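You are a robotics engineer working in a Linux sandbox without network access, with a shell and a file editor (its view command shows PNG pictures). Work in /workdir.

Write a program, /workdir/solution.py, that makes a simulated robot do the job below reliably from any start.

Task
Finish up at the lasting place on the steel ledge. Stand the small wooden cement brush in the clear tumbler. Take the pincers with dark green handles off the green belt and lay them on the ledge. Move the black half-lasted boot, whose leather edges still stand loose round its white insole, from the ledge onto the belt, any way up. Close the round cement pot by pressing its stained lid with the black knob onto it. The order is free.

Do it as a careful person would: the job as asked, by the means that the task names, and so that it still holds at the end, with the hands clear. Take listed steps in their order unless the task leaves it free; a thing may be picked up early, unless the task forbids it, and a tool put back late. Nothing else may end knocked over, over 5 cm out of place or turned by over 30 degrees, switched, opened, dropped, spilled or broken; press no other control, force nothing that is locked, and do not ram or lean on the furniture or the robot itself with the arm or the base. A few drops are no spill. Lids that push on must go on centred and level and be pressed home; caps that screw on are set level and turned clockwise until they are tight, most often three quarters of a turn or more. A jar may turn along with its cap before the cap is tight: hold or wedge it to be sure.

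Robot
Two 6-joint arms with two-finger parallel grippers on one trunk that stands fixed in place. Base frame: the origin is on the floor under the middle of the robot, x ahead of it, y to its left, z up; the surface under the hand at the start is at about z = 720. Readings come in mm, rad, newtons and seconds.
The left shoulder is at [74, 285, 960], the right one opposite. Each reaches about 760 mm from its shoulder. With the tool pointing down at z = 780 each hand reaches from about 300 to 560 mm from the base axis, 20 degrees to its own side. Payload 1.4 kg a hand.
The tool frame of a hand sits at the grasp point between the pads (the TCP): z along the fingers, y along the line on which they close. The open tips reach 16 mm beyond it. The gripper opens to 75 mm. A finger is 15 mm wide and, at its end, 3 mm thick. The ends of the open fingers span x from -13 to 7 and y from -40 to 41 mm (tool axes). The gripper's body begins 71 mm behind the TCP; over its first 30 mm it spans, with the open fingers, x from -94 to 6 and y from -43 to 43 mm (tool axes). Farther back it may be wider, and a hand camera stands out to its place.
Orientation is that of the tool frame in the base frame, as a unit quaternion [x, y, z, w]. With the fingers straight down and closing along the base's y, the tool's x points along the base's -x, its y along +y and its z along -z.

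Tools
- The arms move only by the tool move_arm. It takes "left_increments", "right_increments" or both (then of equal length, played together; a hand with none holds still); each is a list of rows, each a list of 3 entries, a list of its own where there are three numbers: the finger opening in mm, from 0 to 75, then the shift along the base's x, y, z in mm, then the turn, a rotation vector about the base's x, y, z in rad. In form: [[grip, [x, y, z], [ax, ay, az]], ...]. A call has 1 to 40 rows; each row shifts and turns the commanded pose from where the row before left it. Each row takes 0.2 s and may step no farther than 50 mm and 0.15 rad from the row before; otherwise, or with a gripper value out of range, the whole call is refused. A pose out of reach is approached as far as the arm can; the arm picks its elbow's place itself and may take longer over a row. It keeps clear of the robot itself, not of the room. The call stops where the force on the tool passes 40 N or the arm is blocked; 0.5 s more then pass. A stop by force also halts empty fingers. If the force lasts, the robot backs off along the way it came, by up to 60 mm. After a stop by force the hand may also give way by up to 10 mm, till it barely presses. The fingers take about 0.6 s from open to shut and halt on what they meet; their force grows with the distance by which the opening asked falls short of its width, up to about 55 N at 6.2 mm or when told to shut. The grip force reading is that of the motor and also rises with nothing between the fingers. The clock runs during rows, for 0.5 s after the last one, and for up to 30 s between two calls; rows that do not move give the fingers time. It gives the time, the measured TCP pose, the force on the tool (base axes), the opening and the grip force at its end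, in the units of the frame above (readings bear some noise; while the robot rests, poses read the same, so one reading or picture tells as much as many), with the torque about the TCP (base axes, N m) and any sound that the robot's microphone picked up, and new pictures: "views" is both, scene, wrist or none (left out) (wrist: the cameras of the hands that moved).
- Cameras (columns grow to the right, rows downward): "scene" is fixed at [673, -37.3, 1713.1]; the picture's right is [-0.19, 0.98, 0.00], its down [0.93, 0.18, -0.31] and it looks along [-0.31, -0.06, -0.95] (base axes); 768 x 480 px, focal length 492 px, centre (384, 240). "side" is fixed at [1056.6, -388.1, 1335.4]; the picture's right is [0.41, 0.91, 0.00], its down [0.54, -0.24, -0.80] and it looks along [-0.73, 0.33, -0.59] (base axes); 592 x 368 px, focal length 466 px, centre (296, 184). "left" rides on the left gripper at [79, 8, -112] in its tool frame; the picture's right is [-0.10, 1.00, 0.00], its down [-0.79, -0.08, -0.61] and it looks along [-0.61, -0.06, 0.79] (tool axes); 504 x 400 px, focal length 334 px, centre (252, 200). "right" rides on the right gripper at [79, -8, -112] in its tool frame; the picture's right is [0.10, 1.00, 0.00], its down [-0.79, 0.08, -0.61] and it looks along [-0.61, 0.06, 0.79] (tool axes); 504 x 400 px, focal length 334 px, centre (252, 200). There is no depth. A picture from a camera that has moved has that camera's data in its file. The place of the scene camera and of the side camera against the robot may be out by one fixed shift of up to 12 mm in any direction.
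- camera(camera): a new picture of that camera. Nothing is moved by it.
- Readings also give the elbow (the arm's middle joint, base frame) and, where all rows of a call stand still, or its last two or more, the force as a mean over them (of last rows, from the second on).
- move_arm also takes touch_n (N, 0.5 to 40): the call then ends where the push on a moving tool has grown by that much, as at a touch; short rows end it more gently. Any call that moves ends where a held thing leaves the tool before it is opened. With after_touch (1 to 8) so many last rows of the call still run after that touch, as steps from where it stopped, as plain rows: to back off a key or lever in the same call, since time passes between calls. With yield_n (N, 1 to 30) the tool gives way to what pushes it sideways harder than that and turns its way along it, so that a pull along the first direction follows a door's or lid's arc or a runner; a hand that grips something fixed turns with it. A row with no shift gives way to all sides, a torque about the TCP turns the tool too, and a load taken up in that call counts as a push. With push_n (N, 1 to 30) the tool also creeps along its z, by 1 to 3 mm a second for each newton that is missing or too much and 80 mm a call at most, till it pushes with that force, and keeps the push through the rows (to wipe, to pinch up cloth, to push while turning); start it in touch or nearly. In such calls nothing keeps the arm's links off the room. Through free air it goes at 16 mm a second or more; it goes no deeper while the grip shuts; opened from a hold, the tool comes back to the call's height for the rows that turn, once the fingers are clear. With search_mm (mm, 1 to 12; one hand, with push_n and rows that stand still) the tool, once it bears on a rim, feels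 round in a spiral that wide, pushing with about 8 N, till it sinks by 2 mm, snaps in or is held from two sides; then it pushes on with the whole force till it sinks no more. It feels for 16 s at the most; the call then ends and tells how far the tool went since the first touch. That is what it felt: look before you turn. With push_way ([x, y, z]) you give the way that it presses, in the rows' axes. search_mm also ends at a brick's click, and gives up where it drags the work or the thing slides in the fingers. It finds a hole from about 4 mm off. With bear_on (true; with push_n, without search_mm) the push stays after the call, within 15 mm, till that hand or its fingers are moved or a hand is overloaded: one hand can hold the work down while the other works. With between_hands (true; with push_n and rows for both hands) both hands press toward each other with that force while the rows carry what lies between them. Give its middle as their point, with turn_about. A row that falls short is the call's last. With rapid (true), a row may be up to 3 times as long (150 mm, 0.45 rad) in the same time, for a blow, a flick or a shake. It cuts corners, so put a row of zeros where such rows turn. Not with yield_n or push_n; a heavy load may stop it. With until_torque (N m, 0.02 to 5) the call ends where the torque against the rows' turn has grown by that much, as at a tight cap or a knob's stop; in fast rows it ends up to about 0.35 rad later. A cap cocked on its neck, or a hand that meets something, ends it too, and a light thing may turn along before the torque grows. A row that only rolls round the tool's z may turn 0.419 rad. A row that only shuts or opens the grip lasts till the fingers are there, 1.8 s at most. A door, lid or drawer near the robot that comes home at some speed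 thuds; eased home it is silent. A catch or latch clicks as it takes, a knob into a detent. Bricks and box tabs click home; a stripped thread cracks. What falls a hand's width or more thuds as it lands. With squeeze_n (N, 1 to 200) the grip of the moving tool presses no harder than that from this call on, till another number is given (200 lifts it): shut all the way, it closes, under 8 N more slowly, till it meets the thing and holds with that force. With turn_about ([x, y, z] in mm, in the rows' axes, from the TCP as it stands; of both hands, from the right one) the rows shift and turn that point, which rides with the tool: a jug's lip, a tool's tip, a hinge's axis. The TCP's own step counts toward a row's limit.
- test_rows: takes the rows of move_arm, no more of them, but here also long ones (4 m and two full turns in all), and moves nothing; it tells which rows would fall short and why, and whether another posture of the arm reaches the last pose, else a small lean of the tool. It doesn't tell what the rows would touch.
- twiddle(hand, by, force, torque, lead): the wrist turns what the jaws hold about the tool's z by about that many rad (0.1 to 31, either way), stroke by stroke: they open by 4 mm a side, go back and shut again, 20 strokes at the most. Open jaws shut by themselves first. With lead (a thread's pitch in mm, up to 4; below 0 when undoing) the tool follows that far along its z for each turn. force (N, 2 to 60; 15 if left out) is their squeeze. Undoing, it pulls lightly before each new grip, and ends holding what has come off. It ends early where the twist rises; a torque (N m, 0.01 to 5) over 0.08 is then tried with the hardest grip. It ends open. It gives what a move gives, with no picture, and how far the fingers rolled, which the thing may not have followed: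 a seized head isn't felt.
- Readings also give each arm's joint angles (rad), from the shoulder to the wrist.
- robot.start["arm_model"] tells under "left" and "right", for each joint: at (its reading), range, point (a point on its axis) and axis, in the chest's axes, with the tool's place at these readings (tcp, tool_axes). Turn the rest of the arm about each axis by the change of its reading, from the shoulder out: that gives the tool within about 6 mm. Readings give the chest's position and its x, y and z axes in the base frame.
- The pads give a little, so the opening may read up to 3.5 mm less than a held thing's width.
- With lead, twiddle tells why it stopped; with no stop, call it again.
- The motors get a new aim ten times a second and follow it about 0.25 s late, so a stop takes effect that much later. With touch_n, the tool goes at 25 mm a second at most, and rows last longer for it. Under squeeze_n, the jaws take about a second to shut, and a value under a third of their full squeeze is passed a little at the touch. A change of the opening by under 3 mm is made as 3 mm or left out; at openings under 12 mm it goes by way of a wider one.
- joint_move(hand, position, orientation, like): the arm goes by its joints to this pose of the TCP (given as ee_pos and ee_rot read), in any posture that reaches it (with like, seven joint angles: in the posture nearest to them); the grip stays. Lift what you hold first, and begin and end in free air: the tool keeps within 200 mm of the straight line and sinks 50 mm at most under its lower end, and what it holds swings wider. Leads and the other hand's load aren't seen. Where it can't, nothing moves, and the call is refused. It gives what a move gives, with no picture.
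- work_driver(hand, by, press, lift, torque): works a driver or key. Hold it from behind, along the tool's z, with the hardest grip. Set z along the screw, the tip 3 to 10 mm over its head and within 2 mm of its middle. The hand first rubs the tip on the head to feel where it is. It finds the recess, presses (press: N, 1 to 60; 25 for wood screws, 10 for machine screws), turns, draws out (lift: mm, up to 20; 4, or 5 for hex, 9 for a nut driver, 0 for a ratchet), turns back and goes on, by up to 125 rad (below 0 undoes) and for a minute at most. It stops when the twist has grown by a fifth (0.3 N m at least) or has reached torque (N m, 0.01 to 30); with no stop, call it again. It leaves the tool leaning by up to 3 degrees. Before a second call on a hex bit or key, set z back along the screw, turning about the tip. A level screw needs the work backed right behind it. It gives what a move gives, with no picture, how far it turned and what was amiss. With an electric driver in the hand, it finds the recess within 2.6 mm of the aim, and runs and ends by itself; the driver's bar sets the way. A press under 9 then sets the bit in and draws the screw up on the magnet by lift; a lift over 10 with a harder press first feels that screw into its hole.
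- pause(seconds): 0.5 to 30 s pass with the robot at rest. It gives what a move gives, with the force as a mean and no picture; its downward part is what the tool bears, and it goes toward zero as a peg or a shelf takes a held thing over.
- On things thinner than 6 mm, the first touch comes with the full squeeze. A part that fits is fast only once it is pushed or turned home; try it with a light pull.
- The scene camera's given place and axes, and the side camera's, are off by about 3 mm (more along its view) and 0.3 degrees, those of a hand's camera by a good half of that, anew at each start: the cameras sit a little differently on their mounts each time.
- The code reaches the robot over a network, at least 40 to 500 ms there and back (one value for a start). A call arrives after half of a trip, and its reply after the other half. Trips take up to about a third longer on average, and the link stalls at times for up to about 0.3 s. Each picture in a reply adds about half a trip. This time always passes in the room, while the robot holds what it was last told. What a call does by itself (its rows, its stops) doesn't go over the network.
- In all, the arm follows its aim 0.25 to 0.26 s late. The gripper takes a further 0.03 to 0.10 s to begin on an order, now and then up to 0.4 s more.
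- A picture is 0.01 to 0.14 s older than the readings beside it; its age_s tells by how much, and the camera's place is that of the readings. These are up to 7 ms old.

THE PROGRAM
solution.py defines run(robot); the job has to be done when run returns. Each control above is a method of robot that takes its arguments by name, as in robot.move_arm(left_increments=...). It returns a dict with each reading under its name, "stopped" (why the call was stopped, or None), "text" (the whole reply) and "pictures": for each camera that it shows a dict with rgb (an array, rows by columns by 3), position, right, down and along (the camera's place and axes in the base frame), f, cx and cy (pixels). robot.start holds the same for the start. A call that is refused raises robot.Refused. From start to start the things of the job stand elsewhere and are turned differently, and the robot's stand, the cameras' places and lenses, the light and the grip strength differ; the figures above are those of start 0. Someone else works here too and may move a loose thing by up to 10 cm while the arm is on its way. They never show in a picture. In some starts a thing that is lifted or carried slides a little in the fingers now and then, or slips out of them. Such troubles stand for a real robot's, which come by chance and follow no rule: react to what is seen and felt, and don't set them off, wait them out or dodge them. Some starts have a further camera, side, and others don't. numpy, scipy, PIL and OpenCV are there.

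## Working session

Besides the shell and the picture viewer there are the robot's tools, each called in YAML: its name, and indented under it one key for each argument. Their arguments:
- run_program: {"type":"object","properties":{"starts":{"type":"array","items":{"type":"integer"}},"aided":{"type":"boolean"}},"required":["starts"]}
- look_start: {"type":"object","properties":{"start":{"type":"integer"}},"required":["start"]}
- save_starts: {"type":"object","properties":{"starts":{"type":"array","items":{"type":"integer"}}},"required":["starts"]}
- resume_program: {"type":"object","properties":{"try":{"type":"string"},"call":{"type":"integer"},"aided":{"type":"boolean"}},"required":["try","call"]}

Start 0 reads:
time: 0.0
left_ee_pos: [273.2, 22.9, 939.6]
left_ee_rot: [0.002, 1.0, -0.001, 0.004]
left_contact_force: [0.7, 0.4, 0.4]
left_ft_torque: [0.01, -0.01, -0.02]
left_width: 75.0
left_grip_force: 0.0
left_joint angles: [0.826, 0.408, 0.0, 1.489, 1.236, 1.576, 0.822]
left_elbow: [144.9, 207.9, 1202.0]
right_ee_pos: [309.0, -244.8, 989.7]
right_ee_rot: [0.0, 1.0, 0.003, 0.0]
right_contact_force: [0.0, 0.3, 0.4]
right_ft_torque: [0.02, 0.03, 0.0]
right_width: 75.0
right_grip_force: 0.1
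right_joint angles: [0.183, 0.098, 0.0, 1.686, 1.358, 1.566, 0.183]
right_elbow: [104.9, -291.8, 1223.1]
chest position: [0.0, 0.0, 960.2]
chest axes: [[1.0, 0.0, 0.0], [0.0, 1.0, 0.0], [0.0, 0.0, 1.0]]
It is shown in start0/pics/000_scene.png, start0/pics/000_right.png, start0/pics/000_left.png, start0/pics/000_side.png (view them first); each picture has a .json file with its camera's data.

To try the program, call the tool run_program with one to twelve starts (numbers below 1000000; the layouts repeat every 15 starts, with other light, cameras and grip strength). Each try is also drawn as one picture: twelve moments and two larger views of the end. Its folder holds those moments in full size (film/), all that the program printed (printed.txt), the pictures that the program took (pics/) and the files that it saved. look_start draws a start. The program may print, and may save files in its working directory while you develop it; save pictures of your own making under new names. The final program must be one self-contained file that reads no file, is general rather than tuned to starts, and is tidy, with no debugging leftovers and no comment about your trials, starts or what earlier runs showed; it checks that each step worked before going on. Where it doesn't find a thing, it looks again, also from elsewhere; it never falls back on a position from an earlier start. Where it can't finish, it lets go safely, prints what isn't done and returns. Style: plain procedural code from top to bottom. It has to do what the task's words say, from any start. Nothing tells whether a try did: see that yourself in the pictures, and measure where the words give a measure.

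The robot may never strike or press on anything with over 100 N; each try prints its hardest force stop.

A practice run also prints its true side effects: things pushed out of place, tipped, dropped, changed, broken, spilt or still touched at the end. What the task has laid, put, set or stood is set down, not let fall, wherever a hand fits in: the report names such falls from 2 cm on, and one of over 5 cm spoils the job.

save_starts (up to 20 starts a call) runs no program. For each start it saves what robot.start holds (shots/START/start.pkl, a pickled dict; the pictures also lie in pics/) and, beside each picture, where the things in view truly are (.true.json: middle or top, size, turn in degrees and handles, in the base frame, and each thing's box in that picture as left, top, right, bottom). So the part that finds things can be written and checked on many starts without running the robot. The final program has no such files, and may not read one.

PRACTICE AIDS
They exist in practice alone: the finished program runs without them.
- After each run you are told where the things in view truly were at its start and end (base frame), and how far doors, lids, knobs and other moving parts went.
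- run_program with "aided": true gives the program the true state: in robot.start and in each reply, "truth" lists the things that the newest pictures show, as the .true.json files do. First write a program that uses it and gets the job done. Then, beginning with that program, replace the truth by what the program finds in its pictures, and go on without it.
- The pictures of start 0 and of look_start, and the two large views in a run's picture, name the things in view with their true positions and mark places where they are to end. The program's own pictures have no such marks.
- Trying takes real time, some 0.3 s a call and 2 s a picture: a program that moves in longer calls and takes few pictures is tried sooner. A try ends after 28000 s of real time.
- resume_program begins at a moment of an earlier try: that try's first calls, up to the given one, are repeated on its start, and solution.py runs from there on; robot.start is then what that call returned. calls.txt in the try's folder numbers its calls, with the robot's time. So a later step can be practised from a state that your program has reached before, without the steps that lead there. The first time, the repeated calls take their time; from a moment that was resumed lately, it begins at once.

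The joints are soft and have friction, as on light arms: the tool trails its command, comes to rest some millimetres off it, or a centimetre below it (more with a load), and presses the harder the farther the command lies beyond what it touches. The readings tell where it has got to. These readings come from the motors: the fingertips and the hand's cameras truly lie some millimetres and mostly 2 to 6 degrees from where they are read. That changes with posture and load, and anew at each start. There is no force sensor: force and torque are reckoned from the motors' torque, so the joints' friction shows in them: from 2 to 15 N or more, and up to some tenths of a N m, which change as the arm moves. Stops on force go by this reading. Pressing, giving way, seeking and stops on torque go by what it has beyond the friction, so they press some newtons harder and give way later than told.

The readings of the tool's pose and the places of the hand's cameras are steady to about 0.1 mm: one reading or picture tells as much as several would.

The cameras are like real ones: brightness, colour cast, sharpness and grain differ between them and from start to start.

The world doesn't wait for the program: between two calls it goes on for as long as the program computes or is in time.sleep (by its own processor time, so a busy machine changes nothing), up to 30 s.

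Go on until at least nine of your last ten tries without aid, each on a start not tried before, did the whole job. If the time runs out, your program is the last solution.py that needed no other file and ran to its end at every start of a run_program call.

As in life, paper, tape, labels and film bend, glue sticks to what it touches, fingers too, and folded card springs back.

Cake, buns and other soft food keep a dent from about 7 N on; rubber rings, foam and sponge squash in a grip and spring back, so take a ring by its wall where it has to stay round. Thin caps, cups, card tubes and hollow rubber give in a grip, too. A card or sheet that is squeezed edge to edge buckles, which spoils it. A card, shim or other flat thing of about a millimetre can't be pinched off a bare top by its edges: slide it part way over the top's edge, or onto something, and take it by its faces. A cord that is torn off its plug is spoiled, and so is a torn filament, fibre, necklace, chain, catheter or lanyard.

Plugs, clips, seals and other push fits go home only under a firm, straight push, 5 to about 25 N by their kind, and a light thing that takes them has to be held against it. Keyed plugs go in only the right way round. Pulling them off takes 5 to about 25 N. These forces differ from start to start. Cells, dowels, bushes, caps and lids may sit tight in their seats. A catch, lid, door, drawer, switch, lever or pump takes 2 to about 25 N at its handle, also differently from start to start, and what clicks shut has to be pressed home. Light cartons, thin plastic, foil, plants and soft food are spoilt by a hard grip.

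```bash
cd /workdir; ls -laR . | head -50; cat start0/pics/*.json; nproc; free -g; python3 -c "import sys,cv2,scipy,numpy;print(sys.version,cv2.__version__,scipy.__version__,numpy.__version__)"; pip list 2>/dev/null
```

```text
.:
total 16
drwxr-xr-x  4 agent agent 4096 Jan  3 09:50 .
drwxr-xr-x 22 root  root  4096 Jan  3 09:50 ..
drwxr-xr-x  2 agent agent 4096 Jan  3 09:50 pics
drwxr-xr-x  3 agent agent 4096 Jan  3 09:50 start0

./pics:
total 8
drwxr-xr-x 2 agent agent 4096 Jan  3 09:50 .
drwxr-xr-x 4 agent agent 4096 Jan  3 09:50 ..

./start0:
total 12
drwxr-xr-x 3 agent agent 4096 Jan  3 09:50 .
drwxr-xr-x 4 agent agent 4096 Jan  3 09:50 ..
drwxr-xr-x 2 agent agent 4096 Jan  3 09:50 pics

./start0/pics:
total 1396
drwxr-xr-x 2 agent agent   4096 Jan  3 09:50 .
drwxr-xr-x 3 agent agent   4096 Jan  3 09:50 ..
-rw-r--r-- 1 agent agent    189 Jan  1  1970 000_left.json
-rw-r--r-- 1 agent agent 240078 Jan  1  1970 000_left.png
-rw-r--r-- 1 agent agent    196 Jan  1  1970 000_right.json
-rw-r--r-- 1 agent agent 245233 Jan  1  1970 000_right.png
-rw-r--r-- 1 agent agent    196 Jan  1  1970 000_scene.json
-rw-r--r-- 1 agent agent 550424 Jan  1  1970 000_scene.png
-rw-r--r-- 1 agent agent    197 Jan  1  1970 000_side.json
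-rw-r--r-- 1 agent agent 362571 Jan  1  1970 000_side.png
{"position": [192.6, 29.9, 1050.8], "right": [0.1, 0.9949, 0.0], "down": [0.7803, -0.0784, 0.6206], "along": [0.6174, -0.062, -0.7842], "f": 333.7, "cx": 252.0, "cy": 200.0, "age_s": 0.041}{"position": [229.6, -253.5, 1103.2], "right": [-0.0978, 0.9952, 0.0066], "down": [0.7862, 0.0731, 0.6136], "along": [0.6102, 0.0651, -0.7896], "f": 333.7, "cx": 252.0, "cy": 200.0, "age_s": 0.05}{"position": [673.0, -37.3, 1713.1], "right": [-0.1892, 0.9819, 0.0], "down": [0.9323, 0.1797, -0.3138], "along": [-0.3081, -0.0594, -0.9495], "f": 491.5, "cx": 384.0, "cy": 240.0, "age_s": 0.028}{"position": [1056.6, -388.1, 1335.4], "right": [0.4073, 0.9133, 0.0], "down": [0.5433, -0.2423, -0.8038], "along": [-0.7341, 0.3274, -0.5949], "f": 466.2, "cx": 296.0, "cy": 184.0, "age_s": 0.051}2
               total        used        free      shared  buff/cache   available
Mem:               3           0           3           0           0           3
Swap:              0           0           0
3.13.15 (main, Aug  5 2026, 12:25:43) [GCC 15.3.0] 4.12.0 1.16.1 2.3.5
```

View /workdir/start0/pics/000_scene.png

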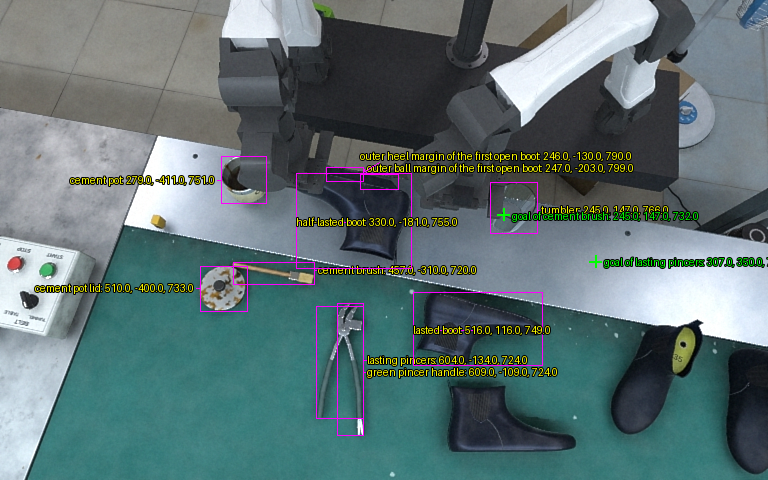

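View /workdir/start0/pics/000_side.png

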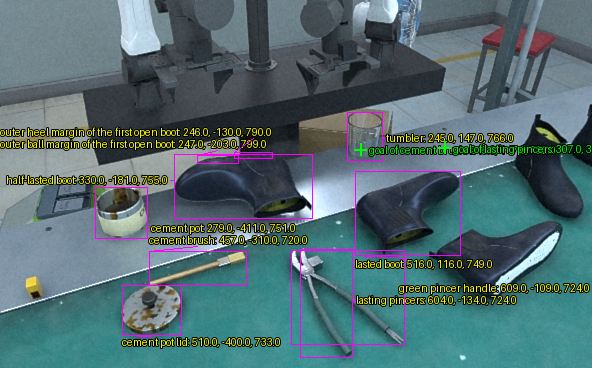

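View /workdir/start0/pics/000_left.png

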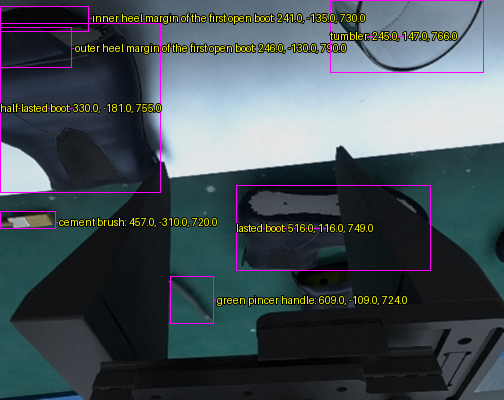

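View /workdir/start0/pics/000_right.png

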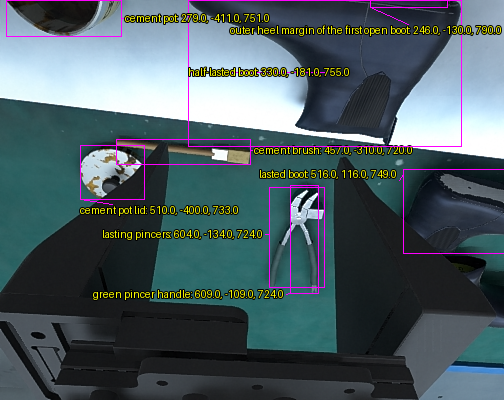

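save_starts:
  starts: [0,1,2,3,4,5,6,7,8,9,10,11,12,13,14,15,16,17,18,19]

```text
shots/0: start.pkl, pics/000_scene.true.json, pics/000_right.true.json, pics/000_left.true.json, pics/000_side.true.json
shots/1: start.pkl, pics/000_scene.true.json, pics/000_right.true.json, pics/000_left.true.json, pics/000_side.true.json
shots/2: start.pkl, pics/000_scene.true.json, pics/000_right.true.json, pics/000_left.true.json, pics/000_side.true.json
shots/3: start.pkl, pics/000_scene.true.json, pics/000_right.true.json, pics/000_left.true.json, pics/000_side.true.json
shots/4: start.pkl, pics/000_scene.true.json, pics/000_right.true.json, pics/000_left.true.json, pics/000_side.true.json
shots/5: start.pkl, pics/000_scene.true.json, pics/000_right.true.json, pics/000_left.true.json, pics/000_side.true.json
shots/6: start.pkl, pics/000_scene.true.json, pics/000_right.true.json, pics/000_left.true.json, pics/000_side.true.json
shots/7: start.pkl, pics/000_scene.true.json, pics/000_right.true.json, pics/000_left.true.json, pics/000_side.true.json
shots/8: start.pkl, pics/000_scene.true.json, pics/000_right.true.json, pics/000_left.true.json, pics/000_side.true.json
shots/9: start.pkl, pics/000_scene.true.json, pics/000_right.true.json, pics/000_left.true.json, pics/000_side.true.json
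shots/10: start.pkl, pics/000_scene.true.json, pics/000_right.true.json, pics/000_left.true.json, pics/000_side.true.json
shots/11: start.pkl, pics/000_scene.true.json, pics/000_right.true.json, pics/000_left.true.json, pics/000_side.true.json
shots/12: start.pkl, pics/000_scene.true.json, pics/000_right.true.json, pics/000_left.true.json, pics/000_side.true.json
shots/13: start.pkl, pics/000_scene.true.json, pics/000_right.true.json, pics/000_left.true.json, pics/000_side.true.json
shots/14: start.pkl, pics/000_scene.true.json, pics/000_right.true.json, pics/000_left.true.json, pics/000_side.true.json
shots/15: start.pkl, pics/000_scene.true.json, pics/000_right.true.json, pics/000_left.true.json, pics/000_side.true.json
shots/16: start.pkl, pics/000_scene.true.json, pics/000_right.true.json, pics/000_left.true.json, pics/000_side.true.json
shots/17: start.pkl, pics/000_scene.true.json, pics/000_right.true.json, pics/000_left.true.json, pics/000_side.true.json
shots/18: start.pkl, pics/000_scene.true.json, pics/000_right.true.json, pics/000_left.true.json, pics/000_side.true.json
shots/19: start.pkl, pics/000_scene.true.json, pics/000_right.true.json, pics/000_left.true.json, pics/000_side.true.json
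```

```bash
cd /workdir; ls shots/0 shots/0/pics; cat shots/0/pics/000_scene.true.json; python3 -c "
import pickle
s=pickle.load(open('shots/0/start.pkl','rb'))
for k,v in s.items():
    if k=='pictures':
        for c,p in v.items(): print(c,{a:(b.shape if a=='rgb' else b) for a,b in p.items()})
    else: print(k,repr(v))
"
```

```text
shots/0:
pics
start.pkl

shots/0/pics:
000_left.json
000_left.png
000_left.true.json
000_right.json
000_right.png
000_right.true.json
000_scene.json
000_scene.png
000_scene.true.json
000_side.json
000_side.png
000_side.true.json
{"time_s": 0.0, "things": [{"name": "cement brush", "centre": [457.0, -310.0, 720.0], "size": [19.0, 9.0, 170.0], "yaw": 0.0, "tilt": 90, "foot_top_z": [716.0, 725.0], "box": [233, 262, 314, 284]}, {"name": "tea glass", "top": [245.0, 147.0, 732.0], "size": [49.0, 49.0], "yaw": -98.0}, {"name": "lasting pincers", "centre": [604.0, -134.0, 724.0], "size": [217.0, 62.0, 18.0], "yaw": -177.0, "tilt": 1, "foot_top_z": [713.0, 735.0], "box": [316, 306, 363, 418]}, {"name": "steel ledge", "top": [307.0, 350.0, 720.0], "size": [200.0, 1700.0], "yaw": 0.0}, {"name": "half-lasted boot", "centre": [330.0, -181.0, 755.0], "size": [248.0, 91.0, 154.0], "yaw": -89.0, "tilt": 95, "foot_top_z": [693.0, 818.0], "box": [296, 173, 411, 268]}, {"name": "cement pot", "centre": [279.0, -411.0, 751.0], "size": [84.0, 84.0, 62.0], "yaw": -172.0, "tilt": 0, "foot_top_z": [720.0, 782.0], "box": [221, 156, 266, 203]}, {"name": "outer ball margin of the first open boot", "centre": [247.0, -203.0, 799.0], "handles": [[243.0, -207.0, 799.0]], "moves": "turns", "axis": [-0.01, 0.99, -0.13], "pivot": [255.0, -164.0, 796.0], "now": 72.0, "shut_open": [0.0, 125.0], "box": [326, 167, 363, 181]}, {"name": "outer heel margin of the first open boot",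 "centre": [246.0, -130.0, 790.0], "handles": [[242.0, -127.0, 788.0]], "moves": "turns", "axis": [-0.01, 0.99, -0.13], "pivot": [254.0, -88.0, 786.0], "now": 72.0, "shut_open": [0.0, 125.0], "box": [360, 174, 398, 189]}, {"name": "tumbler", "centre": [245.0, 147.0, 766.0], "size": [80.0, 78.0, 92.0], "yaw": -98.0, "tilt": 0, "foot_top_z": [720.0, 812.0], "box": [490, 182, 537, 233]}, {"name": "inner heel margin of the first open boot", "centre": [241.0, -135.0, 730.0], "handles": [[237.0, -132.0, 731.0]], "moves": "turns", "axis": [0.01, -1.0, 0.04], "pivot": [249.0, -94.0, 725.0], "now": 72.0, "shut_open": [0.0, 125.0]}, {"name": "lasted boot", "centre": [516.0, 116.0, 749.0], "size": [226.0, 83.0, 126.0], "yaw": 84.0, "tilt": 96, "foot_top_z": [693.0, 805.0], "box": [413, 292, 542, 365]}, {"name": "cement pot lid", "centre": [510.0, -400.0, 733.0], "size": [92.0, 92.0, 35.0], "yaw": 0.0, "tilt": 0, "foot_top_z": [716.0, 751.0], "box": [200, 266, 247, 311]}, {"name": "green pincer handle", "centre": [609.0, -109.0, 724.0], "handles": [[650.0, -88.0, 723.0]], "moves": "turns", "axis": [0.02, 0.0, 1.0], "pivot": [545.0, -140.0, 725.0], "now": 12.9, "shut_open": [0.0, 32.0], "box": [337, 303, 363, 435]}]}stopped None
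text 'time: 0.0\nleft_ee_pos: [273.2, 22.9, 939.6]\nleft_ee_rot: [0.002, 1.0, -0.001, 0.004]\nleft_contact_force: [0.7, 0.4, 0.4]\nleft_ft_torque: [0.01, -0.01, -0.02]\nleft_width: 75.0\nleft_grip_force: 0.0\nleft_joint angles: [0.826, 0.408, 0.0, 1.489, 1.236, 1.576, 0.822]\nleft_elbow: [144.9, 207.9, 1202.0]\nright_ee_pos: [309.0, -244.8, 989.7]\nright_ee_rot: [0.0, 1.0, 0.003, 0.0]\nright_contact_force: [0.0, 0.3, 0.4]\nright_ft_torque: [0.02, 0.03, 0.0]\nright_width: 75.0\nright_grip_force: 0.1\nright_joint angles: [0.183, 0.098, 0.0, 1.686, 1.358, 1.566, 0.183]\nright_elbow: [104.9, -291.8, 1223.1]\nchest position: [0.0, 0.0, 960.2]\nchest axes: [[1.0, 0.0, 0.0], [0.0, 1.0, 0.0], [0.0, 0.0, 1.0]]'
time 0.0
left_ee_pos [273.2, 22.9, 939.6]
left_ee_rot [0.002, 1.0, -0.001, 0.004]
left_contact_force [0.7, 0.4, 0.4]
left_ft_torque [0.01, -0.01, -0.02]
left_width 75.0
left_grip_force 0.0
left_joint angles [0.826, 0.408, 0.0, 1.489, 1.236, 1.576, 0.822]
left_elbow [144.9, 207.9, 1202.0]
right_ee_pos [309.0, -244.8, 989.7]
right_ee_rot [0.0, 1.0, 0.003, 0.0]
right_contact_force [0.0, 0.3, 0.4]
right_ft_torque [0.02, 0.03, 0.0]
right_width 75.0
right_grip_force 0.1
right_joint angles [0.183, 0.098, 0.0, 1.686, 1.358, 1.566, 0.183]
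right_elbow [104.9, -291.8, 1223.1]
chest position [0.0, 0.0, 960.2]
chest axes [[1.0, 0.0, 0.0], [0.0, 1.0, 0.0], [0.0, 0.0, 1.0]]
scene {'position': array([ 673. ,  -37.3, 1713.1]), 'right': array([-0.1892,  0.9819,  0.    ]), 'down': array([ 0.9323,  0.1797, -0.3138]), 'along': array([-0.3081, -0.0594, -0.9495]), 'f': 491.5, 'cx': 384.0, 'cy': 240.0, 'age_s': 0.028, 'rgb': (480, 768, 3)}
right {'position': array([ 229.6, -253.5, 1103.2]), 'right': array([-0.0978,  0.9952,  0.0066]), 'down': array([0.7862, 0.0731, 0.6136]), 'along': array([ 0.6102,  0.0651, -0.7896]), 'f': 333.7, 'cx': 252.0, 'cy': 200.0, 'age_s': 0.05, 'rgb': (400, 504, 3)}
left {'position': array([ 192.6,   29.9, 1050.8]), 'right': array([0.1   , 0.9949, 0.    ]), 'down': array([ 0.7803, -0.0784,  0.6206]), 'along': array([ 0.6174, -0.062 , -0.7842]), 'f': 333.7, 'cx': 252.0, 'cy': 200.0, 'age_s': 0.041, 'rgb': (400, 504, 3)}
side {'position': array([1056.6, -388.1, 1335.4]), 'right': array([0.4073, 0.9133, 0.    ]), 'down': array([ 0.5433, -0.2423, -0.8038]), 'along': array([-0.7341,  0.3274, -0.5949]), 'f': 466.2, 'cx': 296.0, 'cy': 184.0, 'age_s': 0.051, 'rgb': (368, 592, 3)}
arm_model {'left': {'at': [0.82572, 0.40893, 0.0, 1.48911, 1.23552, 1.57656, 0.82275], 'range': [[-2.58309, 3.01942], [-1.53589, 2.05949], [0.0, 0.0], [0.03491, 3.05433], [-1.53589, 1.53589], [0.03491, 3.10669], [-2.05949, 2.05949]], 'point': [[60.0, 300.0, -40.9], [73.5, 285.3, 0.0], [73.5, 285.3, 0.0], [144.7, 208.1, 242.2], [315.1, 23.4, 220.3], [342.3, -6.0, 146.6], [315.9, 22.9, 111.0]], 'axis': [[0.0, 0.0, -1.0], [0.735, 0.678, 0.0], [0.0, 0.0, 0.0], [0.735, 0.678, 0.0], [0.735, 0.678, 0.0], [0.678, -0.735, 0.0079], [-0.0096, 0.002, 1.0]], 'slides': [False, False, False, False, False, False, False], 'tcp': [273.1, 22.8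, -20.4], 'tool_axes': [[-1.0, 0.0029, -0.0096], [0.003, 1.0, -0.002], [0.0096, -0.002, -1.0]]}, 'right': {'at': [0.18274, 0.09687, 0.0, 1.68581, 1.35752, 1.56504, 0.18309], 'range': [[-2.58309, 3.01942], [-1.53589, 2.05949], [0.0, 0.0], [0.03491, 3.05433], [-1.53589, 1.53589], [0.03491, 3.10669], [-2.05949, 2.05949]], 'point': [[60.0, -300.0, -40.9], [79.7, -296.3, 0.0], [79.7, -296.3, 0.0], [104.8, -291.7, 262.8], [352.7, -245.9, 269.9], [391.7, -238.7, 195.9], [352.8, -245.7, 160.6]], 'axis': [[0.0, 0.0, 1.0], [-0.1817, 0.9834, 0.0], [0.0, 0.0, 0.0], [-0.1817, 0.9834, 0.0], [-0.1817, 0.9834, 0.0], [-0.9834, -0.1817, -0.0013], [0.0002, 0.0059, -1.0]], 'slides': [False, False, False, False, False, False, False], 'tcp': [308.9, -244.9, 29.6], 'tool_axes': [[-1.0, 0.0004, -0.0002], [0.0004, 1.0, 0.0059], [0.0002, 0.0059, -1.0]]}}
```

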